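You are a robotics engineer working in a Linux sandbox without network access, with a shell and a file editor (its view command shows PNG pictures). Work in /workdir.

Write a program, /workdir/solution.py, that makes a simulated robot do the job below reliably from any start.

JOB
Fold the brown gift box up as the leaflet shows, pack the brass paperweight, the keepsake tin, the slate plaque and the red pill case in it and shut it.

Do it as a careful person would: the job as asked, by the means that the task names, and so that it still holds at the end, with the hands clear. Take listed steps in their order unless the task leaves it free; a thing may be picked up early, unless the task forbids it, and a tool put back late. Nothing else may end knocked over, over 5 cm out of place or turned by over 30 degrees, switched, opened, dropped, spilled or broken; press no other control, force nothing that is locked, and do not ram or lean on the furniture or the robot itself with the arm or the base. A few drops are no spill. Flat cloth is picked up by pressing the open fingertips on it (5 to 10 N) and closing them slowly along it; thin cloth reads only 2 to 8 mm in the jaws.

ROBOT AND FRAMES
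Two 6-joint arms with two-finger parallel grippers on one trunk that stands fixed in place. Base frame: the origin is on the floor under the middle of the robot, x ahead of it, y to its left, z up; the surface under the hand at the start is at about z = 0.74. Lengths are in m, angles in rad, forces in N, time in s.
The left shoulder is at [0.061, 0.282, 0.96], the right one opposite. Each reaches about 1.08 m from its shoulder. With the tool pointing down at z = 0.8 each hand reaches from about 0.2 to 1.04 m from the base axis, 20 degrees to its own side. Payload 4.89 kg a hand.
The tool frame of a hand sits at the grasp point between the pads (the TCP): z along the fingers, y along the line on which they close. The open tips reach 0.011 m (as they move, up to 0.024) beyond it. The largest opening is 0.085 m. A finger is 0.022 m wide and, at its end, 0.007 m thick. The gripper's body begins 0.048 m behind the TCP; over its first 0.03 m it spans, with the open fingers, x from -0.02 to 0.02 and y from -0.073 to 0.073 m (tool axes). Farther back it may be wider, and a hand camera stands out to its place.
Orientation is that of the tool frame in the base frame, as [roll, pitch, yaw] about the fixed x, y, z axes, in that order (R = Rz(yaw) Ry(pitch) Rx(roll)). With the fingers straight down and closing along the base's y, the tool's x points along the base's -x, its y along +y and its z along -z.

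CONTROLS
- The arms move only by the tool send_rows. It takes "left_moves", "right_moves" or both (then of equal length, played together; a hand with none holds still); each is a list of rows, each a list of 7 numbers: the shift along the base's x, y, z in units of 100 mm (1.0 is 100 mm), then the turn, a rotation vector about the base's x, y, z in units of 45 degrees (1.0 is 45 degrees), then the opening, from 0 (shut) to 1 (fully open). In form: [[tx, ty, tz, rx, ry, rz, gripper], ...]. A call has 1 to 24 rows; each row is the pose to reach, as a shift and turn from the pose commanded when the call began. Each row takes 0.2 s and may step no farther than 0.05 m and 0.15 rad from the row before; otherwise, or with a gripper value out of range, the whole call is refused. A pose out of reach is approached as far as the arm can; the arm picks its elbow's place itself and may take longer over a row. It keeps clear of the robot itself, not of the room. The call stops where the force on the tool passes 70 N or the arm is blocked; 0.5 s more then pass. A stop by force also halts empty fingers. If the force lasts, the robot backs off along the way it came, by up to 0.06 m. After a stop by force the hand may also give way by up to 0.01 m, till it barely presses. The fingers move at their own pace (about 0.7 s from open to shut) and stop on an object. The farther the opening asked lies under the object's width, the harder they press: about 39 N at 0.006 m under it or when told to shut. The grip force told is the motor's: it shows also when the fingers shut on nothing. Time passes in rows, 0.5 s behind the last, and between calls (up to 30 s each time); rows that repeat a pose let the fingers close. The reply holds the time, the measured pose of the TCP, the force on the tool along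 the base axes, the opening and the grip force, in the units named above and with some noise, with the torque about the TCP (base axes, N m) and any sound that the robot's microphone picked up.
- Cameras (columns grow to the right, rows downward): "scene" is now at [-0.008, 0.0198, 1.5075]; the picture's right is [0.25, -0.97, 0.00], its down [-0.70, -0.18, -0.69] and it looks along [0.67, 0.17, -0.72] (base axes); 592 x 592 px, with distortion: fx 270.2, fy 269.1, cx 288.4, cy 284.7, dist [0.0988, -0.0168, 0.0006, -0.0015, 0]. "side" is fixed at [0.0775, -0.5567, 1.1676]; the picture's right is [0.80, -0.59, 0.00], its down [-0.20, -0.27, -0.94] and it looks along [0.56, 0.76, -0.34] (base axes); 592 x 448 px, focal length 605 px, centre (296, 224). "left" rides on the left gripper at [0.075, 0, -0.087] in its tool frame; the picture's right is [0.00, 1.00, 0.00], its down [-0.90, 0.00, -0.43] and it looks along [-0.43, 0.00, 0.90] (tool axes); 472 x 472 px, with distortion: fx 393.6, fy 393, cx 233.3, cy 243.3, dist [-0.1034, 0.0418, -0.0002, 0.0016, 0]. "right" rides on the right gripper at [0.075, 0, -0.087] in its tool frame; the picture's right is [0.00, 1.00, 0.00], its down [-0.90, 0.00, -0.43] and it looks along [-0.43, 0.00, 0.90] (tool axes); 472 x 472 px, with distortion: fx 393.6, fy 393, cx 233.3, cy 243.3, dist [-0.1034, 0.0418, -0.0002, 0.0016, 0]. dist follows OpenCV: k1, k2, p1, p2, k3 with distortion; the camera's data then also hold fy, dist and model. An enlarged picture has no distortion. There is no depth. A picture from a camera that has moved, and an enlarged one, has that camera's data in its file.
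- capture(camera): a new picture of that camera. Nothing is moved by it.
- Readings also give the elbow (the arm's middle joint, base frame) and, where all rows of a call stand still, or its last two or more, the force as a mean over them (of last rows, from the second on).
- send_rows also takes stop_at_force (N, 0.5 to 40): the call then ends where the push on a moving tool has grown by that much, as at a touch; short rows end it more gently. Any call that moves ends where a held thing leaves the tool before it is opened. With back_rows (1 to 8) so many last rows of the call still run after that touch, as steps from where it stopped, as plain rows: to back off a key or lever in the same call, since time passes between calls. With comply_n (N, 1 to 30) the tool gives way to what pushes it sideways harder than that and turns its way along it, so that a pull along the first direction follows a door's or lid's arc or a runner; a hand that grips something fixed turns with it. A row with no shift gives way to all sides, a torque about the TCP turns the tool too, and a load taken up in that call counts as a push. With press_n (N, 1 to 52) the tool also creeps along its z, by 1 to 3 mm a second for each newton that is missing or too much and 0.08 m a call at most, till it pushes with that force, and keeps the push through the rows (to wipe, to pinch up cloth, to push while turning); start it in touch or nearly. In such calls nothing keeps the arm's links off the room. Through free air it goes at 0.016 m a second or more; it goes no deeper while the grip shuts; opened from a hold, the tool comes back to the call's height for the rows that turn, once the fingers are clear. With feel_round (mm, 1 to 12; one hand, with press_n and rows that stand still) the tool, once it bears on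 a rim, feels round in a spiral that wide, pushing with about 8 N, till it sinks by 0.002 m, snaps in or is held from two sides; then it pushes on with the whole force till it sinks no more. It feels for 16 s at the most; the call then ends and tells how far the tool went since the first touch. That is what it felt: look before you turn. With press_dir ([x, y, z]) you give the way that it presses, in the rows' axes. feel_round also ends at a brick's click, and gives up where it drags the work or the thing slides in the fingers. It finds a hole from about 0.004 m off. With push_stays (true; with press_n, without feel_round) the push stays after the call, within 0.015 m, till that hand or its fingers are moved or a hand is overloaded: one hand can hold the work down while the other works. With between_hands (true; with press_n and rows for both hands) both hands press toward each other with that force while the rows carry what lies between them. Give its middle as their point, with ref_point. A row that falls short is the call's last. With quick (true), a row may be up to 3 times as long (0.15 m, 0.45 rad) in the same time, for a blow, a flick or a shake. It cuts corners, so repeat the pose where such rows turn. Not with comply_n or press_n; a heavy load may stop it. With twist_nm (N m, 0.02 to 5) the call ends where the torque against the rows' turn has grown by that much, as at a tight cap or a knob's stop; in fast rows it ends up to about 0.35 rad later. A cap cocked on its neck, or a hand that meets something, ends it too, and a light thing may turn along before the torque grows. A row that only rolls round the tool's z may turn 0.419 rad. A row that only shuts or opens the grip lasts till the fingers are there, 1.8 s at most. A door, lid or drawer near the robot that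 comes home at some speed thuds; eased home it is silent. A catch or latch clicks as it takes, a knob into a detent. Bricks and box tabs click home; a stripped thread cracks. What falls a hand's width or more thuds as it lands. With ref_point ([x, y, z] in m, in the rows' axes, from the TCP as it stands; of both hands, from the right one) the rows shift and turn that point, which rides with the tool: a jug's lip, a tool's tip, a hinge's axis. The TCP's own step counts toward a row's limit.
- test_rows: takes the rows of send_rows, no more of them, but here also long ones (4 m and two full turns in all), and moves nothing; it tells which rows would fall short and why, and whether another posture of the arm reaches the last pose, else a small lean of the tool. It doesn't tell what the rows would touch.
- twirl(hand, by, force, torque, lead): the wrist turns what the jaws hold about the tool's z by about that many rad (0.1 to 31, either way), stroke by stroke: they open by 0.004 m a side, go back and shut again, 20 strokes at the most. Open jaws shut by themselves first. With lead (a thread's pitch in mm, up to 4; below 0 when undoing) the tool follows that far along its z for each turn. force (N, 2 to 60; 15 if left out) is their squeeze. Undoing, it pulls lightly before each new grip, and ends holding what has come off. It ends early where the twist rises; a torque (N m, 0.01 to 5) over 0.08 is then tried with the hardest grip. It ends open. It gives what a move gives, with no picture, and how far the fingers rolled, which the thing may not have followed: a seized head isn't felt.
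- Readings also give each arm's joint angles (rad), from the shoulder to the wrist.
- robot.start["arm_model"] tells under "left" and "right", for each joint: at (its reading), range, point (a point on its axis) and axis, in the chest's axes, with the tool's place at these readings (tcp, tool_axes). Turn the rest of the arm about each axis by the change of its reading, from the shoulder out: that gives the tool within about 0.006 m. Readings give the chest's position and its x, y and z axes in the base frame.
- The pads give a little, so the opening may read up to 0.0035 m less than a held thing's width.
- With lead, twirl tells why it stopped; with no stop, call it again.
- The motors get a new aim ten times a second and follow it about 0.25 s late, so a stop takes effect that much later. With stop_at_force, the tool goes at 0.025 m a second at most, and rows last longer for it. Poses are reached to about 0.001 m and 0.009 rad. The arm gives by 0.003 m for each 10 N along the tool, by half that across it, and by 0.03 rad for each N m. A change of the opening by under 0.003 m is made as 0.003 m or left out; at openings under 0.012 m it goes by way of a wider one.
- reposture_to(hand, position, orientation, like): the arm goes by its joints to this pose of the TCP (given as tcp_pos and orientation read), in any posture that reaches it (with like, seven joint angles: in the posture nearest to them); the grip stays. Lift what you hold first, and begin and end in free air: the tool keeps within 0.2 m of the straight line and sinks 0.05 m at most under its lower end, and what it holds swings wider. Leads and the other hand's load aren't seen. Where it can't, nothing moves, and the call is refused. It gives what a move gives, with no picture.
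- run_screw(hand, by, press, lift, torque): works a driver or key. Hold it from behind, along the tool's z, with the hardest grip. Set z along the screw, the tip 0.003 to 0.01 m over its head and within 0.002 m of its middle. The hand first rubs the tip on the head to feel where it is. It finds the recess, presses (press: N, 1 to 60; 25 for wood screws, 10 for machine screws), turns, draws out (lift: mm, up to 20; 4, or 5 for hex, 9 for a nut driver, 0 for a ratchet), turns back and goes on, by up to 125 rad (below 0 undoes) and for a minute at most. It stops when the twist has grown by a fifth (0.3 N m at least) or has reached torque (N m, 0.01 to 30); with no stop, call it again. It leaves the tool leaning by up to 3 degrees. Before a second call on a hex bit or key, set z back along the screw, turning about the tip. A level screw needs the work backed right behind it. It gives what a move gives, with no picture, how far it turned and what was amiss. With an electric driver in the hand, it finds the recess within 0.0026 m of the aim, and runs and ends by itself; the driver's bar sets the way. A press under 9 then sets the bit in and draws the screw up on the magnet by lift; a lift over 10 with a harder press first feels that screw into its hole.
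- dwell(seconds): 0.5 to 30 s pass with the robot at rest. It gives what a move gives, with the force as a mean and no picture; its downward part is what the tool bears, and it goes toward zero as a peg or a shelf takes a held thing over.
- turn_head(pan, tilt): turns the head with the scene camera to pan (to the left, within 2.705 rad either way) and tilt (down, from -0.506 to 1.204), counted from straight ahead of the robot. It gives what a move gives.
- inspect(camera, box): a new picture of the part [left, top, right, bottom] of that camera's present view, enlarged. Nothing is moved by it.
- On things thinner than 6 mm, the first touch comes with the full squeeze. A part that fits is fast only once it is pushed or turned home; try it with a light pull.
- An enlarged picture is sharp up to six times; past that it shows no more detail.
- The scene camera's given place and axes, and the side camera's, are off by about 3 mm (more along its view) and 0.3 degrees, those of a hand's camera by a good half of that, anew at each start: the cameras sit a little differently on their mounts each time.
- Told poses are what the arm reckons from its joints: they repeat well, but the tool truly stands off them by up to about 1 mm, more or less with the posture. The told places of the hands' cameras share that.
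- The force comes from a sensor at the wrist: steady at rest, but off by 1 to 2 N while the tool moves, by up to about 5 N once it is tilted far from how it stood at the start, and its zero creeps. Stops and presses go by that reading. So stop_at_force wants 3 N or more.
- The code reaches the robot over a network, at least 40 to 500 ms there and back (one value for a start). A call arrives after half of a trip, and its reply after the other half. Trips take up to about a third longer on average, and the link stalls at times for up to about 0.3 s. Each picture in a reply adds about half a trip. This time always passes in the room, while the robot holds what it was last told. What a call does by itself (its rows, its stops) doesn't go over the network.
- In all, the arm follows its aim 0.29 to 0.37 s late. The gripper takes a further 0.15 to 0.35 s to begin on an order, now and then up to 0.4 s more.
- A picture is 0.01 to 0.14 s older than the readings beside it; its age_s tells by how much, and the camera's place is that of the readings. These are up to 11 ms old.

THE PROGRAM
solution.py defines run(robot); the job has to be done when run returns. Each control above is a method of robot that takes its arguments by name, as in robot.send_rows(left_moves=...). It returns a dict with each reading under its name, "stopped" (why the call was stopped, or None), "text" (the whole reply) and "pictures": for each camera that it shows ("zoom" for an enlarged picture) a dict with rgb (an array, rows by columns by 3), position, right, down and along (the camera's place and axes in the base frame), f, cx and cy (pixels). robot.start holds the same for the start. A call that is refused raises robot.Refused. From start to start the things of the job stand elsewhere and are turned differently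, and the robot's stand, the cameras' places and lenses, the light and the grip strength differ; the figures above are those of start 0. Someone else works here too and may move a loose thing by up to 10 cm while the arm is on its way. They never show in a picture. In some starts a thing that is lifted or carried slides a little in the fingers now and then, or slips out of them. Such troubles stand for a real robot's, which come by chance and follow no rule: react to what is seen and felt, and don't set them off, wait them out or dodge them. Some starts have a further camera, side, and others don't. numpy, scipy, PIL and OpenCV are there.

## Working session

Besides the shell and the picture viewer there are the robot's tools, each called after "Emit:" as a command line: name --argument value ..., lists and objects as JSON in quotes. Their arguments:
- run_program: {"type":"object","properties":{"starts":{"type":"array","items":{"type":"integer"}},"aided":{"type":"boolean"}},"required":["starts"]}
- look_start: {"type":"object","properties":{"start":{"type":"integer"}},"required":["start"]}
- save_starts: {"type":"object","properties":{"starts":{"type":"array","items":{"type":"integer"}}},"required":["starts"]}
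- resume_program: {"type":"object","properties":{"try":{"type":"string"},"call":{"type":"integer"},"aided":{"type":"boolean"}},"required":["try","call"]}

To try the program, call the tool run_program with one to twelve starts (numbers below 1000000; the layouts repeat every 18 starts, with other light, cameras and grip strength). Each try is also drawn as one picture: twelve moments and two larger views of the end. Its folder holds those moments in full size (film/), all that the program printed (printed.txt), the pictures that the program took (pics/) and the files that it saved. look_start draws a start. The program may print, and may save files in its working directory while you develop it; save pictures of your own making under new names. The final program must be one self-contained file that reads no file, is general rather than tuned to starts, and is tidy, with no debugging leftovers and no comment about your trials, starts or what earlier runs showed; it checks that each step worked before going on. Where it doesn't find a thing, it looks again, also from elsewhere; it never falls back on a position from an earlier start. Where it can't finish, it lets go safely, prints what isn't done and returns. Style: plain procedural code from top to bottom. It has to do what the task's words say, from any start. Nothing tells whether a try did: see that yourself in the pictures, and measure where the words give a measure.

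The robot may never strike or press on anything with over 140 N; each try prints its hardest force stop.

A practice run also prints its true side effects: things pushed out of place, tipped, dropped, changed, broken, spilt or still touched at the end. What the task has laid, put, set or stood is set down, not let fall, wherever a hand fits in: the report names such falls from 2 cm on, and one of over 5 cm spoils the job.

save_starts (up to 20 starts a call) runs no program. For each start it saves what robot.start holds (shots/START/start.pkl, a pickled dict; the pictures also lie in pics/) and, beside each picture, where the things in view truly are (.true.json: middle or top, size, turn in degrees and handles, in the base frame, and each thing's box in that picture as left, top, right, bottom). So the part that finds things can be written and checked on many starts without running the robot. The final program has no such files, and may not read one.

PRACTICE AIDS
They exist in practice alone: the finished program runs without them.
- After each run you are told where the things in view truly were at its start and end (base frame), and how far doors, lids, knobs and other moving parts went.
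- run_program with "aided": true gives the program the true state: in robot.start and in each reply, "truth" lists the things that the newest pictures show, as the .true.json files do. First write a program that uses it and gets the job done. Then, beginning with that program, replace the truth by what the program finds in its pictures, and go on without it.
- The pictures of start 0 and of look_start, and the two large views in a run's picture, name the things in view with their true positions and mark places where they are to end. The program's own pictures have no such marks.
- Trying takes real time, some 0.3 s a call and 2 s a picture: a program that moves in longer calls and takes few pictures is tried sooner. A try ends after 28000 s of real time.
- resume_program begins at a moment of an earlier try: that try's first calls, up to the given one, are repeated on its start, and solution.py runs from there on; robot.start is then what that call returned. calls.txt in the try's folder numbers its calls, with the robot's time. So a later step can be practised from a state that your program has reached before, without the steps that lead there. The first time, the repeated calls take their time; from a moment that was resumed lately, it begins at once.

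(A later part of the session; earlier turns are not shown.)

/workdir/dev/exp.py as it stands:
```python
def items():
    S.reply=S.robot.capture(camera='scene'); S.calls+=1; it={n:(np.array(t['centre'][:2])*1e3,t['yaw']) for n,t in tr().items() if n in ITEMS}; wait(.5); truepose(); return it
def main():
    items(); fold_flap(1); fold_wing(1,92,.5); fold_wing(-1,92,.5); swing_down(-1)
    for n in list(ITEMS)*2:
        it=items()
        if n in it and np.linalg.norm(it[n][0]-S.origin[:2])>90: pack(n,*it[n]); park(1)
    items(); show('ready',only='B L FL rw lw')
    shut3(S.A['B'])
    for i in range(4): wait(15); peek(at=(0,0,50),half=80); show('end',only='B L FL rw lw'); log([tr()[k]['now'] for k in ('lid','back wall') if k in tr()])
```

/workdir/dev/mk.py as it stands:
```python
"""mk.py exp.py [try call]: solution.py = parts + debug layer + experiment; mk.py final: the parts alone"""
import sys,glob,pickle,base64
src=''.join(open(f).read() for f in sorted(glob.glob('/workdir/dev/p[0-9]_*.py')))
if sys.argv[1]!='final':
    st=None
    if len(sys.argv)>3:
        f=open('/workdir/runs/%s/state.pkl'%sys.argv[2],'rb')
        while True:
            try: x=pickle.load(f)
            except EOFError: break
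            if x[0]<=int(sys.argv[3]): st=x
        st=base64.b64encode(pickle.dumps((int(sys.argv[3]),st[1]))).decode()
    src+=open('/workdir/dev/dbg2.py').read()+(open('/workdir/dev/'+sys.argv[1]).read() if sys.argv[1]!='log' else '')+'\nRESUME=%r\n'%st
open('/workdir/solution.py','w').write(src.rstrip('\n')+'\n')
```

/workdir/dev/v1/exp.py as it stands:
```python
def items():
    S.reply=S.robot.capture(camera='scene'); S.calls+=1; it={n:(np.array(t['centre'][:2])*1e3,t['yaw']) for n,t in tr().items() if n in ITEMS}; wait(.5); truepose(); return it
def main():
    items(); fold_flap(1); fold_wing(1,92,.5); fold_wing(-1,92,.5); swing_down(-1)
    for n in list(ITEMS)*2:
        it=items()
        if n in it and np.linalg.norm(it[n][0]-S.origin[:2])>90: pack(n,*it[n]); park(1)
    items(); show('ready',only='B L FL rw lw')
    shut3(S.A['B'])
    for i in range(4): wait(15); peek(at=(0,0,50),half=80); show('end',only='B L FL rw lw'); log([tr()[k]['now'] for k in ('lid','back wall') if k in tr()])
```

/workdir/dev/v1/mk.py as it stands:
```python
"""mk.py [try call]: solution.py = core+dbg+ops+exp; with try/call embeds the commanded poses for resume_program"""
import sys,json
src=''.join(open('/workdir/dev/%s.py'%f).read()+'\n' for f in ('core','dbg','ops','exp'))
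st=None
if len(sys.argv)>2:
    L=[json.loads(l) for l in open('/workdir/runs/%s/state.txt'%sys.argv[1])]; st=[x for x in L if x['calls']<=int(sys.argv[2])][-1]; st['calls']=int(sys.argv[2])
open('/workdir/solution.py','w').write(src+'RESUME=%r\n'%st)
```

```bash
cd /workdir; cat dev/p3_prep.py; cat dev/dbg2.py
```

```text
# ---------------------------------------------------------------- handling the gifts

def reaches(s, xy, spare=0):
    return norm(np.asarray(xy) - [60, -s * 420]) < 890 - spare


def radius(name):
    length, width, _, _ = GIFTS[name]
    return length / 2 if length == width else np.hypot(length, width) / 2


def in_box(xy):
    return bool(np.all(np.abs((xy - S.origin[:2]) @ S.axes[:2, :2]) < [86, 76]))


def grip_azimuth(s, name):
    """Oblong gifts are taken by their ends, round ones where the fingers have most room."""
    length, width, _, _ = GIFTS[name]
    xy, yaw = S.gifts[name]
    natural = -s * 100
    if length > width:
        return natural + wrapped(yaw + 90 - natural, 180)

    def room(azimuth):
        fingers = [xy + k * (length / 2 + 14) * np.array([sin(azimuth), -cos(azimuth)]) for k in (1, -1)]
        free = [norm(f - p) - radius(other) for f in fingers for other, (p, _) in S.gifts.items() if other != name]
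        if S.built and in_box(xy):
            free += [np.min([70, 55] - np.abs((f - S.origin[:2]) @ S.axes[:2, :2])) + 12 for f in fingers]
        return min([30] + free) - abs(azimuth - natural) / 100

    return max(range(natural - 80, natural + 91, 10), key=room)


def holds(s, name):
    return abs(gap(s) - GIFTS[name][0] + 1) < 4.5


def release(s, opening):
    move({s: [opened(S.aim[s], opening)]})
    move({s: [raised(s, 110)]})
    S.carrier = None


def pick_up(s, name):
    """Looks at the gift from close by and grips it. Gives the grip's azimuth, or None if it has no hold."""
    length, _, height, _ = GIFTS[name]
    xy, yaw = S.gifts[name]
    floor = CARD if S.built and in_box(xy) else 0
    azimuth, opening = grip_azimuth(s, name), length + (10 if floor else 16)
    look, height_on_way = upright(xy, 110, azimuth, opening), 200 if S.built else 130
    move({s: [raised(s, height_on_way), over(look, height_on_way), look]})
    view = hand_view(s, xy, 110, 0.7, floor + height)
    match, xy, yaw = match_gift(view, name, norm(view.xy - xy) < 25, yaw + np.arange(-12, 13, 2))
    if match < 0.58:
        return None
    xy = xy - yawed(azimuth)[:2, :2] @ S.hand_error[s]
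    S.gifts[name] = xy, yaw
    azimuth = grip_azimuth(s, name) if length > GIFTS[name][1] else azimuth
    grip = opened(upright(xy, floor + 4, azimuth, length), opening)
    move({s: [shifted(grip, [0, 0, 70 if floor else 30]), shifted(grip, [0, 0, 60 if floor else 22])]})
    if not move({s: [grip]}, stop_at_force=8):
        move({s: [shifted(S.aim[s], [0, 0, 2])]})
    move({s: [opened(S.aim[s], length - 8)]})
    if not holds(s, name):
        return release(s, opening)
    S.carrier = s
    return azimuth


def carry(s, name, azimuth, *stations):
    """Takes the gripped gift through the stations, each a place and a height. Lets go if it is lost on the way."""
    length = GIFTS[name][0]
    poses = [opened(upright(xy, z, azimuth, length), length - 8) for xy, z in stations]
    if move({s: [over(S.aim[s], poses[0][0][2] - TABLE)] + poses}) and holds(s, name):
        return True
    release(s, length + 6)
    return False


def set_down(s, name, xy, azimuth, height, floor):
    """Carries the gripped gift to xy at that height, and lowers it till it stands on the floor given."""
    if not carry(s, name, azimuth, (xy, height), (xy, floor + 24)):
        return False
    low = shifted(S.aim[s], [0, 0, -22])
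    move({s: [low]}, stop_at_force=5)
    stands = holds(s, name) and measured(s)[0][2] < low[0][2] + 10
    release(s, GIFTS[name][0] + 6)
    return stands


def needed_room(view):
    """The cells that the blank sweeps on its way to the work place, and those that the hands need there."""
    start, turn = place(MIDDLE)[:2], wrapped(WORK_YAW - S.yaw)
    via = TURNING_PLACE if abs(turn) > 12 else start
    stations = [(start + (via - start) * t, S.yaw) for t in np.linspace(0, 1, 10)]
    stations += [(via, S.yaw + turn * t) for t in np.linspace(0, 1, 30)]
    solids = [c for xy, yaw in stations for c in box_solids(xy - (yawed(yaw) @ MIDDLE)[:2], yaw, {})]
    hands = prism([(165, -215), (165, 335), (-165, 335), (-165, -215)], 1) @ yawed(WORK_YAW).T
    solids += [hands + [*xy, TABLE] for xy in (BODY_PLACE, LID_PLACE)]
    return grown(view, silhouette(view, solids), 15)


def set_aside(view, name, taken):
    """Puts the gift on the nearest spot of bare table outside the taken cells."""
    xy, _ = S.gifts[name]
    s = -1 if reaches(-1, xy) and not reaches(1, xy) else 1
    free = bare_table(view)
    for p, _ in S.gifts.values():
        free |= norm(view.xy - p) < 55
    free = cv2.morphologyEx(free.astype(np.uint8), cv2.MORPH_CLOSE, np.ones((9, 9))) & silhouette(view, [S.table])
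    free = ~grown(view, free == 0, radius(name)) & ~grown(view, taken, radius(name) + 4)
    free &= reaches(1, view.xy, 25) & reaches(s, view.xy) & (view.xy[..., 0] > 330) & (view.xy[..., 1] < S.origin[1])
    for other, (p, _) in S.gifts.items():
        if other != name:
            free &= norm(view.xy - p) > radius(name) + radius(other) + 24
    if not free.any():
        return False
    goal = view.xy[free][np.argmin(norm(view.xy[free] - xy))]
    azimuth = pick_up(s, name)
    done = azimuth is not None and set_down(s, name, goal, azimuth, 30, 0)
    if done:
        S.gifts[name] = goal, S.gifts[name][1]
    if s < 0 or not done:
        stand_back(s)
    return done


def make_room():
    """Sets aside the gifts that lie in the way or beyond the right hand's reach."""
    for _ in range(7):
        view = find_gifts()
        taken = needed_room(view)
        hindering = [name for name, (xy, _) in S.gifts.items()
                     if norm(view.xy[taken] - xy).min() < radius(name) - 6 or not reaches(1, xy)]
        if not hindering:
            return len(S.gifts) == len(GIFTS)
        for name in sorted(hindering, key=lambda name: (reaches(1, S.gifts[name][0]), S.gifts[name][0][1])):
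            if not set_aside(view, name, taken):
                break
    return False


def put_in(name):
    """Brings the gift round the raised lid, looks once more where the box is, and sets it at its place there."""
    length, width, _, slot = GIFTS[name]
    u, v = (S.gifts[name][0] - S.origin[:2]) @ S.axes[:2, :2]
    azimuth = pick_up(1, name)
    if azimuth is None:
        return False
    if u > 130 or v > 130:
        if not carry(1, name, azimuth, (place((max(u, 200), v, 0)), 30), (place((200, min(v, 0), 0)), 30)):
            return False
        track_box('back wall')
    goal = place((*slot, 0))[:2]
    if not set_down(1, name, goal, S.yaw - (90 if length == width else 0), 74, CARD):
        return False
    S.gifts[name] = goal, S.yaw + 90
    S.packed.add(name)
    return True


def pack():
    """Packs the gifts; one that is lost on the way is sought and taken again."""
    for _ in range(12):
        view = find_gifts()
        track_box('back wall')
        S.packed = {name for name in S.packed if name not in S.gifts or in_box(S.gifts[name][0])}
        left = [name for name in GIFTS if name in S.gifts and name not in S.packed]
        if not left:
            break
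        for name in sorted(left, key=lambda name: not in_box(S.gifts[name][0])):
            if not reaches(1, S.gifts[name][0]):
                set_aside(view, name, needed_room(view))
                break
            if not put_in(name):
                break
    return all(name in S.packed or name in S.gifts and in_box(S.gifts[name][0]) for name in GIFTS)


# ---------------------------------------------------------------- laying the blank straight

def on_card(p):
    """Whether a fingertip at p lies well inside the flat blank."""
    return all(any(cv2.pointPolygonTest(np.float32(outline), (p[0] + 24 * cos(a), p[1] + 24 * sin(a)), True) > -2
                   for _, _, _, outline in PANELS.values()) for a in range(0, 360, 30))


def slide_blank(goal, turn):
    """Presses the flat blank and slides its middle to goal: with one hand, or with two where it is to turn."""
    start, yaw = place(MIDDLE)[:2], S.yaw
    line = np.array([cos(-90 - turn / 2 - yaw), sin(-90 - turn / 2 - yaw), 0])
    if turn:
        spots = {s: next(MIDDLE + s * r * line for r in range(150, 0, -5) if on_card(MIDDLE + s * r * line)) for s in HAND}
    else:
        spots = {-1 if start[1] > 0 else 1: MIDDLE + 25 * unit([*(goal - start), 0]) @ S.axes}
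    paths = {s: [] for s in spots}
    for t in np.linspace(0, 1, 2 + int(max(abs(turn) / 6, norm(goal - start) / 15))):
        set_box(start + (goal - start) * t - (yawed(yaw + turn * t) @ MIDDLE)[:2], yaw + turn * t)
        for s, p in spots.items():
            paths[s].append(pose((p[0], p[1], CARD), DOWN - s * line * (0.27 if turn else 0.1), s * line, dx=11))
    move({s: [raised(s, 70), over(path[0], 70), shifted(path[0], [0, 0, 4])] for s, path in paths.items()})
    move({s: [pressing(path[0], 11)] for s, path in paths.items()}, step=4)
    move({s: [pressing(q, 11) for q in path] + [pressing(path[-1], 11), over(path[-1], 40), over(path[-1], 90)]
          for s, path in paths.items()})
    set_box(start + (goal - start) * 0.9 - (yawed(yaw + turn * 0.8) @ MIDDLE)[:2], yaw + turn * 0.8)


def lay_straight():
    """Slides the blank to where it can turn, and turns its lid away from the robot."""
    for _ in range(14):
        turn = wrapped(WORK_YAW - S.yaw)
        goal = TURNING_PLACE if abs(turn) > 12 else BODY_PLACE + (yawed(WORK_YAW) @ MIDDLE)[:2]
        off = norm(goal - place(MIDDLE)[:2])
        if abs(turn) < 4 and off < 12:
            return True
        if off > 75:
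            park(*HAND)
            slide_blank(goal, 0)
        else:
            slide_blank(goal, np.clip(turn * 1.2 + 0.01, -58, 58))
        if off > 75:
            park(*HAND)
        if fit_box(head_view(place(MIDDLE), 330)) < 0.7 and not find_blank():
            return False
    return False


# ================= debug layer (not part of the final program)
import sys, json, pickle, base64, time
np.set_printoptions(suppress=True,precision=1,linewidth=200)
SHORT={'front wall':'F','wall top':'T','inner wall':'I','back wall':'B','right side':'RS','left side':'LS','right front ear':'rf','left front ear':'lf','right back ear':'rb','left back ear':'lb','lid':'L','lid flap':'FL','right lid wing':'rw','left lid wing':'lw'}
MINE={'lid flap':'flap','right lid wing':'right wing','left lid wing':'left wing'}
D=SimpleNamespace(calls=0,A={},T={},fresh={},off=False,quiet=False)
def log(*a):
    s=' '.join(map(str,a))
    if D.off: print(s)
    else: open('log.txt','a').write(s+'\n')
def true_box():
    T=D.fresh; a=[]; b=[]
    if 'box' not in T: return None
    G=dict(RS=(86.5,0),LS=(-86.5,0),F=(0,-76.5),B=(0,76.5)) if T['box']['tilt']<=3 else dict(B=(0,76.5),L=(0,128.3),FL=(0,270),rw=(82,199),lw=(-82,199))
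    for k,n in SHORT.items():
        if k in T and n in G: a.append(G[n]); b.append(np.array(T[k]['pivot'][:2])*1e3)
    if T['box']['tilt']<=3: a.append([0,0]); b.append(np.array(T['box']['centre'][:2])*1e3)
    if not a: return None
    a=np.array(a); b=np.array(b); am=a.mean(0); bm=b.mean(0); H=(a-am).T@(b-bm)
    yaw=np.degrees(np.arctan2(H[0,1]-H[1,0],H[0,0]+H[1,1])) if len(a)>3 else T['box']['yaw']
    return bm-yawed(yaw)[:2,:2]@am,yaw
def caller():
    f=sys._getframe(2); names=[]
    while f and len(names)<1:
        if f.f_code.co_name not in ('move','wait','<lambda>','call','head_view','hand_view','<dictcomp>','<listcomp>','track_box','work','both'): names.append('%s:%d'%(f.f_code.co_name,f.f_lineno-f.f_code.co_firstlineno))
        f=f.f_back
    return names[0]
def save_state():
    if D.off: return
    st={k:v for k,v in vars(S).items() if k not in ('robot','reply','picture')}
    if 'lens' in st: st['lens']={k:(np.zeros(v.shape[:2]+(0,)) if k=='rgb' else v) for k,v in st['lens'].items() if k!='truth'}
    pickle.dump((D.calls,st),open('state.pkl','ab'))
class Spy:
    def __init__(s,r): s.r=r; s.start=r.start; s.Refused=r.Refused
    def __getattr__(s,name):
        def call(**k):
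            save_state(); r=getattr(s.r,name)(**k); D.calls+=1
            if r.get('truth') is not None:
                D.fresh={x['name'].replace('brown gift box ','').replace('brown gift box','box'):x for x in r['truth']}; D.T.update(D.fresh)
            if name in ('send_rows','dwell'):
                ch=[]
                for key,n in SHORT.items():
                    if key in D.fresh and abs(D.fresh[key]['now']-D.A.get(n,0))>1.9: D.A[n]=D.fresh[key]['now']; ch.append('%s=%.0f'%(n,D.A[n]))
                tb=true_box()
                if tb is not None and (not hasattr(D,'tb') or norm(tb[0]-D.tb[0])>1.6 or abs(wrapped(tb[1]-D.tb[1]))>1): D.tb=tb; ch.append('@%.0f,%.0f,%.0f'%(*tb[0],tb[1]))
                tl=D.fresh.get('box',{}).get('tilt',0)
                if 'box' in D.fresh and abs(tl-D.A.get('tilt',0))>2.5: D.A['tilt']=tl; ch.append('tilt%d'%tl)
                if caller()[:4] in ('pick','carr','lock','crea'): ch.append('g%.0f/%.0f'%(r['left_opening']*1e3,r['right_opening']*1e3))
                ax=getattr(S,'axes',np.eye(3)); f=[h[0].upper()+'%.0f,%.0f,%.0f'%tuple(ax.T@r[h+'_ft_force']) for h in ('left','right') if norm(r[h+'_ft_force'])>2.5]
                snd=[l.strip() for l in r['text'].split('\n') if l.startswith('heard') or 'out of reach' in l or 'would meet' in l]
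                st=['!!'+str(r['stopped'])[:90]] if r['stopped'] else []
                log('#%d t%.0f %s'%(D.calls,r['clock'],caller()),*ch,*f,*[x[:160] for x in snd],*st,s.r.contacts() if D.off else '')
            return r
        return call
_fit_box=fit_box
def fit_box(view,*loose,**k):
    before=(*S.origin[:2],S.yaw); t=time.process_time(); a=_fit_box(view,*loose,**k); tb=true_box()
    e='err %s %.1f'%(S.axes[:2,:2].T@(S.origin[:2]-tb[0]),wrapped(S.yaw-tb[1])) if tb else ''
    inv={MINE.get(k,k):k for k in SHORT}; inv['floor']='back wall'
    log('  fit#%d %.1f,%.1f,%.1f moved %s a=%.2f'%(D.calls,*S.origin[:2],S.yaw,np.array([*S.origin[:2],S.yaw])-before,a),e,*['%s=%.0f(%s)'%(SHORT[inv[n]],S.bends[n],D.fresh.get(inv[n],{}).get('now')) for n in loose])
    if not D.off: open('fits.txt','a').write(json.dumps(dict(call=D.calls,before=before,loose=loose,bends=S.bends,warp=S.warp.tolist(),true=tb and [*tb[0],tb[1]],now={MINE.get(k,k):D.fresh[k]['now'] for k in SHORT if k in D.fresh}))+'\n')
    return a
_begin=begin
def begin(robot):
    _begin(Spy(robot))
    if RESUME:
        D.calls,st=pickle.loads(base64.b64decode(RESUME)); vars(S).update(st)
_attempt=attempt
def attempt(step,*a):
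    log('== %s %s #%d'%(step.__name__,a or '',D.calls))
    def w(*a):
        try: r=step(*a)
        except Exception as e: log('  EXC',repr(e)[:150]); raise
        if not r: log('  FAILED')
        return r
    w.__name__=step.__name__
    return _attempt(w,*a)
_match=match_gift
def match_gift(view,name,*a):
    m,xy,yaw=_match(view,name,*a); t=D.fresh.get(name)
    log('  gift#%d %s %.2f'%(D.calls,name.split()[-1],m),xy is not None and xy.round(),*(['err',xy-np.array(t['centre'][:2])*1e3,wrapped(yaw-t['yaw'],180)*(GIFTS[name][0]>GIFTS[name][1]),'z%d'%(t['centre'][2]*1e3-740)] if t and xy is not None else []))
    return m,xy,yaw
```

```bash
cd /workdir; python3 dev/mk.py log; python3 -c "import ast;ast.parse(open('solution.py').read())"; tail -3 solution.py
```

```text
    return m,xy,yaw

RESUME=None
```

Emit:
run_program --starts '[21,27,31,34,35,37,39,40,47,56]' --aided true

```text
start 21: the program ran to its end; ended at 707 s after 332 calls; force stops 0; side effects: none; picture: runs/045_start21/film.png
truly, at the start (base frame, m): brown gift box middle [0.671, 0.169, 0.741], turned 116.0 degrees; brass paperweight middle [0.793, -0.126, 0.748], turned 146.0 degrees; brown gift box inside top [0.67, 0.169, 0.743], turned 116.0 degrees; keepsake tin middle [0.837, -0.003, 0.749], turned 65.0 degrees; slate plaque middle [0.697, -0.046, 0.748], turned 5.0 degrees; red pill case middle [0.668, -0.135, 0.748], turned 134.0 degrees; brown gift box right side middle [0.622, 0.27, 0.741], turned to -0.0 degrees (shut 90.0, open 0.0); brown gift box right front ear middle [0.714, 0.315, 0.741], turned to -0.0 degrees (shut 90.0, open 0.0); brown gift box right back ear middle [0.531, 0.225, 0.741], turned to 0.0 degrees (shut 90.0, open 0.0);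 blue column middle [0.598, -0.36, 0.767], turned -90.0 degrees; brown gift box front wall middle [0.763, 0.214, 0.741], turned to -0.0 degrees (shut 90.0, open 0.0); brown gift box back wall middle [0.579, 0.125, 0.741], turned to -0.0 degrees (shut 90.0, open 0.0); brown gift box wall top middle [0.789, 0.227, 0.741], turned to -0.0 degrees (shut 90.0, open 0.0); brown gift box right lid wing middle [0.445, 0.172, 0.741], turned to 0.0 degrees (shut 90.0, open 0.0); brown gift box inner wall middle [0.815, 0.239, 0.741], turned to -0.0 degrees (shut 90.0, open 0.0); gold star middle [0.488, -0.38, 0.77], turned -90.0 degrees
truly, at the end (base frame, m): brown gift box middle [0.464, 0.057, 0.741], turned -93.0 degrees; brass paperweight middle [0.491, 0.056, 0.751], turned 94.0 degrees; brown gift box inside top [0.466, 0.057, 0.743], turned -93.0 degrees; keepsake tin middle [0.436, 0.057, 0.752], turned -15.0 degrees; slate plaque middle [0.466, 0.107, 0.751], turned -3.0 degrees; red pill case middle [0.462, 0.008, 0.751], turned 177.0 degrees; gold star middle [0.488, -0.38, 0.77], turned -90.0 degrees; blue column middle [0.598, -0.36, 0.767], turned -90.0 degrees; brown gift box right side middle [0.46, -0.03, 0.767], turned to 89.6 degrees (shut 90.0, open 0.0); brown gift box right lid wing middle [0.462, -0.026, 0.77], turned to 87.9 degrees (shut 90.0, open 0.0); brown gift box left side middle [0.468, 0.143, 0.767], turned to 89.9 degrees (shut 90.0, open 0.0); brown gift box left lid wing middle [0.47, 0.139, 0.77], turned to 88.0 degrees (shut 90.0, open 0.0); silver collar middle [0.563, -0.42, 0.746], turned -90.0 degrees; brown gift box right back ear middle [0.534, -0.005, 0.767], turned to 90.0 degrees (shut 90.0, open 0.0); brown gift box right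 front ear middle [0.388, 0.003, 0.767], turned to 89.6 degrees (shut 90.0, open 0.0); brown gift box left back ear middle [0.54, 0.111, 0.767], turned to 90.0 degrees (shut 90.0, open 0.0)
truly, parts that move: brown gift box right side turns from 90 (shut) to 0 (open) degrees: -0 at the start, -0 to 145.5 on the way, 89.6 at the end; brown gift box right front ear turns from 90 (shut) to 0 (open) degrees: -0 at the start, -25.9 to 146.4 on the way, 89.6 at the end; brown gift box right back ear turns from 90 (shut) to 0 (open) degrees: 0 at the start, -25.9 to 146.3 on the way, 90 at the end; brown gift box front wall turns from 90 (shut) to 0 (open) degrees: -0 at the start, -0 to 90.5 on the way, 89.5 at the end; brown gift box back wall turns from 90 (shut) to 0 (open) degrees: -0 at the start, -0.7 to 90.5 on the way, 90.5 at the end; brown gift box wall top turns from 90 (shut) to 0 (open) degrees: -0 at the start, -1.6 to 94.3 on the way, 92.6 at the end; brown gift box right lid wing turns from 90 (shut) to 0 (open) degrees: 0 at the start, 0 to 97.9 on the way, 87.9 at the end; brown gift box inner wall turns from 90 (shut) to 0 (open) degrees: -0 at the start, -0 to 135.1 on the way, 86.6 at the end
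The box is folded, packed and shut.

start 27: the program ran to its end; ended at 687 s after 323 calls; force stops 0; side effects: none; picture: runs/045_start27/film.png
truly, at the start (base frame, m): brown gift box middle [0.552, 0.216, 0.741], turned 7.0 degrees; brass paperweight middle [0.733, -0.003, 0.748], turned -144.0 degrees; brown gift box inside top [0.552, 0.218, 0.743], turned 7.0 degrees; keepsake tin middle [0.593, -0.099, 0.749], turned 108.0 degrees; slate plaque middle [0.594, -0.221, 0.748], turned 30.0 degrees; red pill case middle [0.759, -0.108, 0.748], turned 26.0 degrees; brown gift box right side middle [0.664, 0.229, 0.741], turned to -0.0 degrees (shut 90.0, open 0.0); brown gift box right back ear middle [0.652, 0.33, 0.741], turned to 0.0 degrees (shut 90.0, open 0.0); brown gift box right front ear middle [0.675, 0.128, 0.741], turned to -0.0 degrees (shut 90.0, open 0.0); blue column middle [0.548, -0.36, 0.767], turned -90.0 degrees; brown gift box back wall middle [0.54, 0.318, 0.741], turned to -0.0 degrees (shut 90.0, open 0.0); brown gift box front wall middle [0.564, 0.115, 0.741], turned to -0.0 degrees (shut 90.0, open 0.0); brown gift box wall top middle [0.567, 0.086, 0.741], turned to -0.0 degrees (shut 90.0, open 0.0); wide foot ring middle [0.598, -0.415, 0.747], turned -90.0 degrees; brown gift box right lid wing middle [0.63, 0.429, 0.741], turned to 0.0 degrees (shut 90.0, open 0.0); brown gift box inner wall middle [0.571, 0.058, 0.741], turned to -0.0 degrees (shut 90.0, open 0.0)
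truly, at the end (base frame, m): brown gift box middle [0.467, 0.058, 0.741], turned -92.0 degrees; brass paperweight middle [0.5, 0.057, 0.751], turned 133.0 degrees; brown gift box inside top [0.469, 0.058, 0.743], turned -92.0 degrees; keepsake tin middle [0.444, 0.059, 0.752], turned 65.0 degrees; slate plaque middle [0.471, 0.11, 0.751], turned -2.0 degrees; red pill case middle [0.468, 0.01, 0.751], turned -2.0 degrees; blue column middle [0.548, -0.36, 0.767], turned -90.0 degrees; gold star middle [0.438, -0.38, 0.77], turned -90.0 degrees; brown gift box right side middle [0.463, -0.029, 0.767], turned to 89.6 degrees (shut 90.0, open 0.0); brown gift box right lid wing middle [0.468, -0.025, 0.77], turned to 87.9 degrees (shut 90.0, open 0.0); silver collar middle [0.513, -0.42, 0.746], turned -90.0 degrees; brown gift box left side middle [0.471, 0.144, 0.767], turned to 89.6 degrees (shut 90.0, open 0.0); brown gift box left lid wing middle [0.474, 0.14, 0.77], turned to 87.9 degrees (shut 90.0, open 0.0); brown gift box right back ear middle [0.538, -0.003, 0.767], turned to 89.8 degrees (shut 90.0, open 0.0); wide foot ring middle [0.598, -0.415, 0.747], turned -90.0 degrees; brown gift box right front ear middle [0.391, 0.003, 0.767], turned to 89.6 degrees (shut 90.0, open 0.0)
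truly, parts that move: brown gift box right side turns from 90 (shut) to 0 (open) degrees: -0 at the start, -0 to 146 on the way, 89.6 at the end; brown gift box right back ear turns from 90 (shut) to 0 (open) degrees: 0 at the start, -27.2 to 145.5 on the way, 89.8 at the end; brown gift box right front ear turns from 90 (shut) to 0 (open) degrees: -0 at the start, -27.2 to 144.7 on the way, 89.6 at the end; brown gift box back wall turns from 90 (shut) to 0 (open) degrees: -0 at the start, -0.2 to 88.3 on the way, 88.3 at the end; brown gift box front wall turns from 90 (shut) to 0 (open) degrees: -0 at the start, -0 to 90.5 on the way, 89.5 at the end; brown gift box wall top turns from 90 (shut) to 0 (open) degrees: -0 at the start, -1.5 to 81.5 on the way, 79.9 at the end; brown gift box right lid wing turns from 90 (shut) to 0 (open) degrees: 0 at the start, 0 to 96.4 on the way, 87.9 at the end; brown gift box inner wall turns from 90 (shut) to 0 (open) degrees: -0 at the start, -0 to 134.8 on the way, 99.2 at the end
The box is folded, packed and shut.

start 31: the program ran to its end; ended at 743 s after 329 calls; force stops 0; side effects: none; picture: runs/045_start31/film.png
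truly, at the start (base frame, m): brown gift box middle [0.673, 0.218, 0.741], turned 54.0 degrees; brass paperweight middle [0.749, -0.178, 0.748], turned 12.0 degrees; brown gift box inside top [0.672, 0.219, 0.743], turned 54.0 degrees; keepsake tin middle [0.716, -0.019, 0.749], turned -2.0 degrees; slate plaque middle [0.637, -0.086, 0.748], turned -125.0 degrees; red pill case middle [0.531, 0.049, 0.748], turned -154.0 degrees; brown gift box back wall middle [0.59, 0.278, 0.741], turned to -0.0 degrees (shut 90.0, open 0.0); brown gift box right back ear middle [0.657, 0.368, 0.741], turned to 0.0 degrees (shut 90.0, open 0.0); brown gift box lid middle [0.512, 0.335, 0.741], turned to 0.0 degrees (shut 90.0, open 0.0); brown gift box right lid wing middle [0.569, 0.419, 0.741], turned to 0.0 degrees (shut 90.0, open 0.0); brown gift box right side middle [0.739, 0.309, 0.741], turned to -0.0 degrees (shut 90.0, open 0.0); brown gift box left back ear middle [0.525, 0.187, 0.741], turned to 0.0 degrees (shut 90.0, open 0.0); brown gift box left lid wing middle [0.45, 0.255, 0.741], turned to 0.0 degrees (shut 90.0, open 0.0); brown gift box left side middle [0.607, 0.127, 0.741], turned to -0.0 degrees (shut 90.0, open 0.0); brown gift box lid flap middle [0.437, 0.389, 0.741], turned to 0.0 degrees (shut 90.0, open 0.0); brown gift box front wall middle [0.756, 0.158, 0.741], turned to -0.0 degrees (shut 90.0, open 0.0)
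truly, at the end (base frame, m): brown gift box middle [0.466, 0.055, 0.741], turned -93.0 degrees; brass paperweight middle [0.496, 0.053, 0.751], turned -111.0 degrees; brown gift box inside top [0.467, 0.055, 0.743], turned -93.0 degrees; keepsake tin middle [0.442, 0.055, 0.752], turned -84.0 degrees; slate plaque middle [0.469, 0.105, 0.751], turned 178.0 degrees; red pill case middle [0.465, 0.006, 0.751], turned 177.0 degrees; brown gift box right side middle [0.461, -0.031, 0.767], turned to 89.6 degrees (shut 90.0, open 0.0); brown gift box right lid wing middle [0.463, -0.028, 0.77], turned to 87.9 degrees (shut 90.0, open 0.0); gold star middle [0.488, -0.43, 0.77], turned -90.0 degrees; blue column middle [0.598, -0.41, 0.767], turned -90.0 degrees; brown gift box left side middle [0.47, 0.142, 0.767], turned to 89.5 degrees (shut 90.0, open 0.0); brown gift box left lid wing middle [0.472, 0.138, 0.77], turned to 87.9 degrees (shut 90.0, open 0.0); brown gift box right back ear middle [0.536, -0.007, 0.767], turned to 90.0 degrees (shut 90.0, open 0.0); brown gift box right front ear middle [0.389, 0.002, 0.767], turned to 89.6 degrees (shut 90.0, open 0.0); brown gift box left front ear middle [0.395, 0.116, 0.767], turned to 89.6 degrees (shut 90.0, open 0.0); brown gift box left back ear middle [0.542, 0.109, 0.767], turned to 90.0 degrees (shut 90.0, open 0.0)
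truly, parts that move: brown gift box back wall turns from 90 (shut) to 0 (open) degrees: -0 at the start, -0.3 to 90.5 on the way, 90.5 at the end; brown gift box right back ear turns from 90 (shut) to 0 (open) degrees: 0 at the start, -27.6 to 145.2 on the way, 90 at the end; brown gift box lid turns from 90 (shut) to 0 (open) degrees: 0 at the start, 0 to 91.9 on the way, 91.9 at the end; brown gift box right lid wing turns from 90 (shut) to 0 (open) degrees: 0 at the start, 0 to 94.7 on the way, 87.9 at the end; brown gift box right side turns from 90 (shut) to 0 (open) degrees: -0 at the start, -0 to 146.1 on the way, 89.6 at the end; brown gift box left back ear turns from 90 (shut) to 0 (open) degrees: 0 at the start, -27.9 to 143.3 on the way, 90 at the end; brown gift box left lid wing turns from 90 (shut) to 0 (open) degrees: 0 at the start, 0 to 95.1 on the way, 87.9 at the end; brown gift box left side turns from 90 (shut) to 0 (open) degrees: -0 at the start, -0 to 146.4 on the way, 89.5 at the end
The box is folded, packed and shut.

start 34: the program ran to its end; ended at 708 s after 329 calls; force stops 0; side effects: none; picture: runs/045_start34/film.png
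truly, at the start (base frame, m): brown gift box middle [0.503, 0.222, 0.741], turned 9.0 degrees; brass paperweight middle [0.704, -0.061, 0.748], turned 73.0 degrees; brown gift box inside top [0.503, 0.224, 0.743], turned 9.0 degrees; keepsake tin middle [0.472, -0.029, 0.749], turned 177.0 degrees; slate plaque middle [0.734, 0.01, 0.748], turned 77.0 degrees; red pill case middle [0.615, -0.031, 0.748], turned -141.0 degrees; brown gift box right lid wing middle [0.57, 0.438, 0.741], turned to 0.0 degrees (shut 90.0, open 0.0); brown gift box right back ear middle [0.597, 0.341, 0.741], turned to 0.0 degrees (shut 90.0, open 0.0); brown gift box lid middle [0.471, 0.419, 0.741], turned to 0.0 degrees (shut 90.0, open 0.0); brown gift box back wall middle [0.487, 0.323, 0.741], turned to -0.0 degrees (shut 90.0, open 0.0); brown gift box right side middle [0.614, 0.24, 0.741], turned to -0.0 degrees (shut 90.0, open 0.0); brown gift box lid flap middle [0.456, 0.51, 0.741], turned to 0.0 degrees (shut 90.0, open 0.0); brown gift box left lid wing middle [0.37, 0.405, 0.741], turned to 0.0 degrees (shut 90.0, open 0.0); blue column middle [0.548, -0.36, 0.767], turned -90.0 degrees; brown gift box left back ear middle [0.376, 0.304, 0.741], turned to 0.0 degrees (shut 90.0, open 0.0); brown gift box right front ear middle [0.63, 0.139, 0.741], turned to -0.0 degrees (shut 90.0, open 0.0)
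truly, at the end (base frame, m): brown gift box middle [0.465, 0.054, 0.741], turned -93.0 degrees; brass paperweight middle [0.496, 0.054, 0.751], turned -10.0 degrees; brown gift box inside top [0.467, 0.054, 0.743], turned -93.0 degrees; keepsake tin middle [0.44, 0.056, 0.752], turned 96.0 degrees; slate plaque middle [0.468, 0.105, 0.751], turned -2.0 degrees; red pill case middle [0.465, 0.006, 0.751], turned 177.0 degrees; blue column middle [0.548, -0.36, 0.767], turned -90.0 degrees; gold star middle [0.438, -0.38, 0.77], turned -90.0 degrees; brown gift box right side middle [0.461, -0.032, 0.767], turned to 89.5 degrees (shut 90.0, open 0.0); brown gift box right lid wing middle [0.465, -0.028, 0.77], turned to 87.9 degrees (shut 90.0, open 0.0); silver collar middle [0.513, -0.42, 0.746], turned -90.0 degrees; brown gift box left side middle [0.469, 0.141, 0.767], turned to 89.9 degrees (shut 90.0, open 0.0); brown gift box left lid wing middle [0.472, 0.137, 0.77], turned to 88.0 degrees (shut 90.0, open 0.0); brown gift box right back ear middle [0.536, -0.007, 0.767], turned to 89.7 degrees (shut 90.0, open 0.0); wide foot ring middle [0.598, -0.415, 0.747], turned -90.0 degrees; brown gift box right front ear middle [0.389, 0.0, 0.767], turned to 89.6 degrees (shut 90.0, open 0.0)
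truly, parts that move: brown gift box right lid wing turns from 90 (shut) to 0 (open) degrees: 0 at the start, 0 to 97.2 on the way, 87.9 at the end; brown gift box right back ear turns from 90 (shut) to 0 (open) degrees: 0 at the start, -27.9 to 144.8 on the way, 89.7 at the end; brown gift box lid turns from 90 (shut) to 0 (open) degrees: 0 at the start, 0 to 93 on the way, 93 at the end; brown gift box back wall turns from 90 (shut) to 0 (open) degrees: -0 at the start, -0.2 to 89.5 on the way, 89.5 at the end; brown gift box right side turns from 90 (shut) to 0 (open) degrees: -0 at the start, -0 to 146.6 on the way, 89.5 at the end; brown gift box lid flap turns from 90 (shut) to 0 (open) degrees: 0 at the start, 0 to 154 on the way, 91.2 at the end; brown gift box left lid wing turns from 90 (shut) to 0 (open) degrees: 0 at the start, 0 to 94.6 on the way, 88 at the end; brown gift box left back ear turns from 90 (shut) to 0 (open) degrees: 0 at the start, -27.4 to 144.1 on the way, 90 at the end
The box is folded, packed and shut.

start 35: the program ran to its end; ended at 653 s after 304 calls; force stops 0; side effects: none; picture: runs/045_start35/film.png
truly, at the start (base frame, m): brown gift box middle [0.542, 0.176, 0.741], turned -112.0 degrees; brass paperweight middle [0.613, -0.031, 0.748], turned -14.0 degrees; brown gift box inside top [0.543, 0.175, 0.743], turned -112.0 degrees; keepsake tin middle [0.603, -0.154, 0.749], turned 35.0 degrees; slate plaque middle [0.725, -0.058, 0.748], turned -93.0 degrees; red pill case middle [0.852, -0.202, 0.748], turned 106.0 degrees; brown gift box left back ear middle [0.678, 0.242, 0.741], turned to 0.0 degrees (shut 90.0, open 0.0); brown gift box left side middle [0.584, 0.28, 0.741], turned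 to 0.0 degrees (shut 90.0, open 0.0); brown gift box back wall middle [0.637, 0.138, 0.741], turned to -0.0 degrees (shut 90.0, open 0.0); brown gift box left lid wing middle [0.768, 0.194, 0.741], turned to 0.0 degrees (shut 90.0, open 0.0); brown gift box left front ear middle [0.489, 0.318, 0.741], turned to -0.0 degrees (shut 90.0, open 0.0); brown gift box right back ear middle [0.594, 0.034, 0.741], turned to 0.0 degrees (shut 90.0, open 0.0); brown gift box lid middle [0.727, 0.101, 0.741], turned to 0.0 degrees (shut 90.0, open 0.0); brown gift box right lid wing middle [0.692, 0.006, 0.741], turned to 0.0 degrees (shut 90.0, open 0.0); brown gift box front wall middle [0.447, 0.214, 0.741], turned to -0.0 degrees (shut 90.0, open 0.0); brown gift box right side middle [0.5, 0.072, 0.741], turned to 0.0 degrees (shut 90.0, open 0.0)
truly, at the end (base frame, m): brown gift box middle [0.464, 0.058, 0.741], turned -92.0 degrees; brass paperweight middle [0.495, 0.06, 0.751], turned -48.0 degrees; brown gift box inside top [0.466, 0.058, 0.743], turned -92.0 degrees; keepsake tin middle [0.438, 0.061, 0.752], turned -48.0 degrees; slate plaque middle [0.467, 0.109, 0.751], turned -3.0 degrees; red pill case middle [0.463, 0.01, 0.751], turned 177.0 degrees; brown gift box right side middle [0.461, -0.028, 0.767], turned to 89.6 degrees (shut 90.0, open 0.0); brown gift box right lid wing middle [0.464, -0.024, 0.77], turned to 87.9 degrees (shut 90.0, open 0.0); brown gift box left side middle [0.468, 0.145, 0.767], turned to 89.7 degrees (shut 90.0, open 0.0); brown gift box left lid wing middle [0.47, 0.141, 0.77], turned to 87.9 degrees (shut 90.0, open 0.0); brown gift box right back ear middle [0.535, -0.003, 0.767], turned to 89.6 degrees (shut 90.0, open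 0.0); brown gift box right front ear middle [0.389, 0.004, 0.767], turned to 89.6 degrees (shut 90.0, open 0.0); brown gift box left back ear middle [0.54, 0.113, 0.767], turned to 89.6 degrees (shut 90.0, open 0.0); brown gift box left front ear middle [0.393, 0.119, 0.767], turned to 89.6 degrees (shut 90.0, open 0.0); gold star middle [0.538, -0.48, 0.77], turned -90.0 degrees; brown gift box lid middle [0.47, 0.058, 0.79], turned to 92.3 degrees (shut 90.0, open 0.0)
truly, parts that move: brown gift box left back ear turns from 90 (shut) to 0 (open) degrees: 0 at the start, -27.9 to 143.8 on the way, 89.6 at the end; brown gift box left side turns from 90 (shut) to 0 (open) degrees: 0 at the start, 0 to 146.5 on the way, 89.7 at the end; brown gift box back wall turns from 90 (shut) to 0 (open) degrees: -0 at the start, -0.6 to 89.8 on the way, 89.8 at the end; brown gift box left lid wing turns from 90 (shut) to 0 (open) degrees: 0 at the start, 0 to 95.4 on the way, 87.9 at the end; brown gift box left front ear turns from 90 (shut) to 0 (open) degrees: -0 at the start, -27.9 to 144.8 on the way, 89.6 at the end; brown gift box right back ear turns from 90 (shut) to 0 (open) degrees: 0 at the start, -27.6 to 145.1 on the way, 89.6 at the end; brown gift box lid turns from 90 (shut) to 0 (open) degrees: 0 at the start, 0 to 92.3 on the way, 92.3 at the end; brown gift box right lid wing turns from 90 (shut) to 0 (open) degrees: 0 at the start, 0 to 96.4 on the way, 87.9 at the end
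The box is folded, packed and shut.

start 37: the program ran to its end; ended at 599 s after 301 calls; force stops 0; side effects: none; picture: runs/045_start37/film.png
truly, at the start (base frame, m): brown gift box middle [0.608, 0.148, 0.741], turned 113.0 degrees; brass paperweight middle [0.668, -0.202, 0.748], turned 177.0 degrees; brown gift box inside top [0.606, 0.147, 0.743], turned 113.0 degrees; keepsake tin middle [0.557, -0.143, 0.749], turned -170.0 degrees; slate plaque middle [0.873, -0.203, 0.748], turned -42.0 degrees; red pill case middle [0.813, -0.005, 0.748], turned -47.0 degrees; brown gift box right front ear middle [0.657, 0.292, 0.741], turned to -0.0 degrees (shut 90.0, open 0.0); blue column middle [0.648, -0.46, 0.767], turned -90.0 degrees; brown gift box wall top middle [0.728, 0.2, 0.741], turned to -0.0 degrees (shut 90.0, open 0.0); brown gift box front wall middle [0.702, 0.189, 0.741], turned to -0.0 degrees (shut 90.0, open 0.0); brown gift box right side middle [0.563, 0.251, 0.741], turned to -0.0 degrees (shut 90.0, open 0.0); brown gift box inner wall middle [0.754, 0.212, 0.741], turned to -0.0 degrees (shut 90.0, open 0.0); wide foot ring middle [0.698, -0.515, 0.747], turned -90.0 degrees; gold star middle [0.538, -0.48, 0.77], turned -90.0 degrees; silver collar middle [0.613, -0.52, 0.746], turned -90.0 degrees; brown gift box right back ear middle [0.47, 0.21, 0.741], turned to 0.0 degrees (shut 90.0, open 0.0)
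truly, at the end (base frame, m): brown gift box middle [0.464, 0.055, 0.741], turned -93.0 degrees; brass paperweight middle [0.492, 0.056, 0.751], turned 94.0 degrees; brown gift box inside top [0.466, 0.055, 0.743], turned -93.0 degrees; keepsake tin middle [0.437, 0.058, 0.752], turned 108.0 degrees; slate plaque middle [0.466, 0.107, 0.751], turned -3.0 degrees; red pill case middle [0.46, 0.008, 0.751], turned -3.0 degrees; brown gift box right side middle [0.459, -0.031, 0.767], turned to 89.5 degrees (shut 90.0, open 0.0); brown gift box right lid wing middle [0.462, -0.027, 0.77], turned to 87.9 degrees (shut 90.0, open 0.0); brown gift box left side middle [0.468, 0.142, 0.767], turned to 89.5 degrees (shut 90.0, open 0.0); brown gift box left lid wing middle [0.471, 0.138, 0.77], turned to 87.9 degrees (shut 90.0, open 0.0); brown gift box right back ear middle [0.534, -0.007, 0.767], turned to 89.9 degrees (shut 90.0, open 0.0); brown gift box right front ear middle [0.388, 0.002, 0.767], turned to 89.6 degrees (shut 90.0, open 0.0); gold star middle [0.538, -0.48, 0.77], turned -90.0 degrees; brown gift box left back ear middle [0.54, 0.11, 0.767], turned to 89.9 degrees (shut 90.0, open 0.0); brown gift box left front ear middle [0.394, 0.116, 0.767], turned to 89.6 degrees (shut 90.0, open 0.0); brown gift box lid middle [0.469, 0.055, 0.789], turned to 92.2 degrees (shut 90.0, open 0.0)
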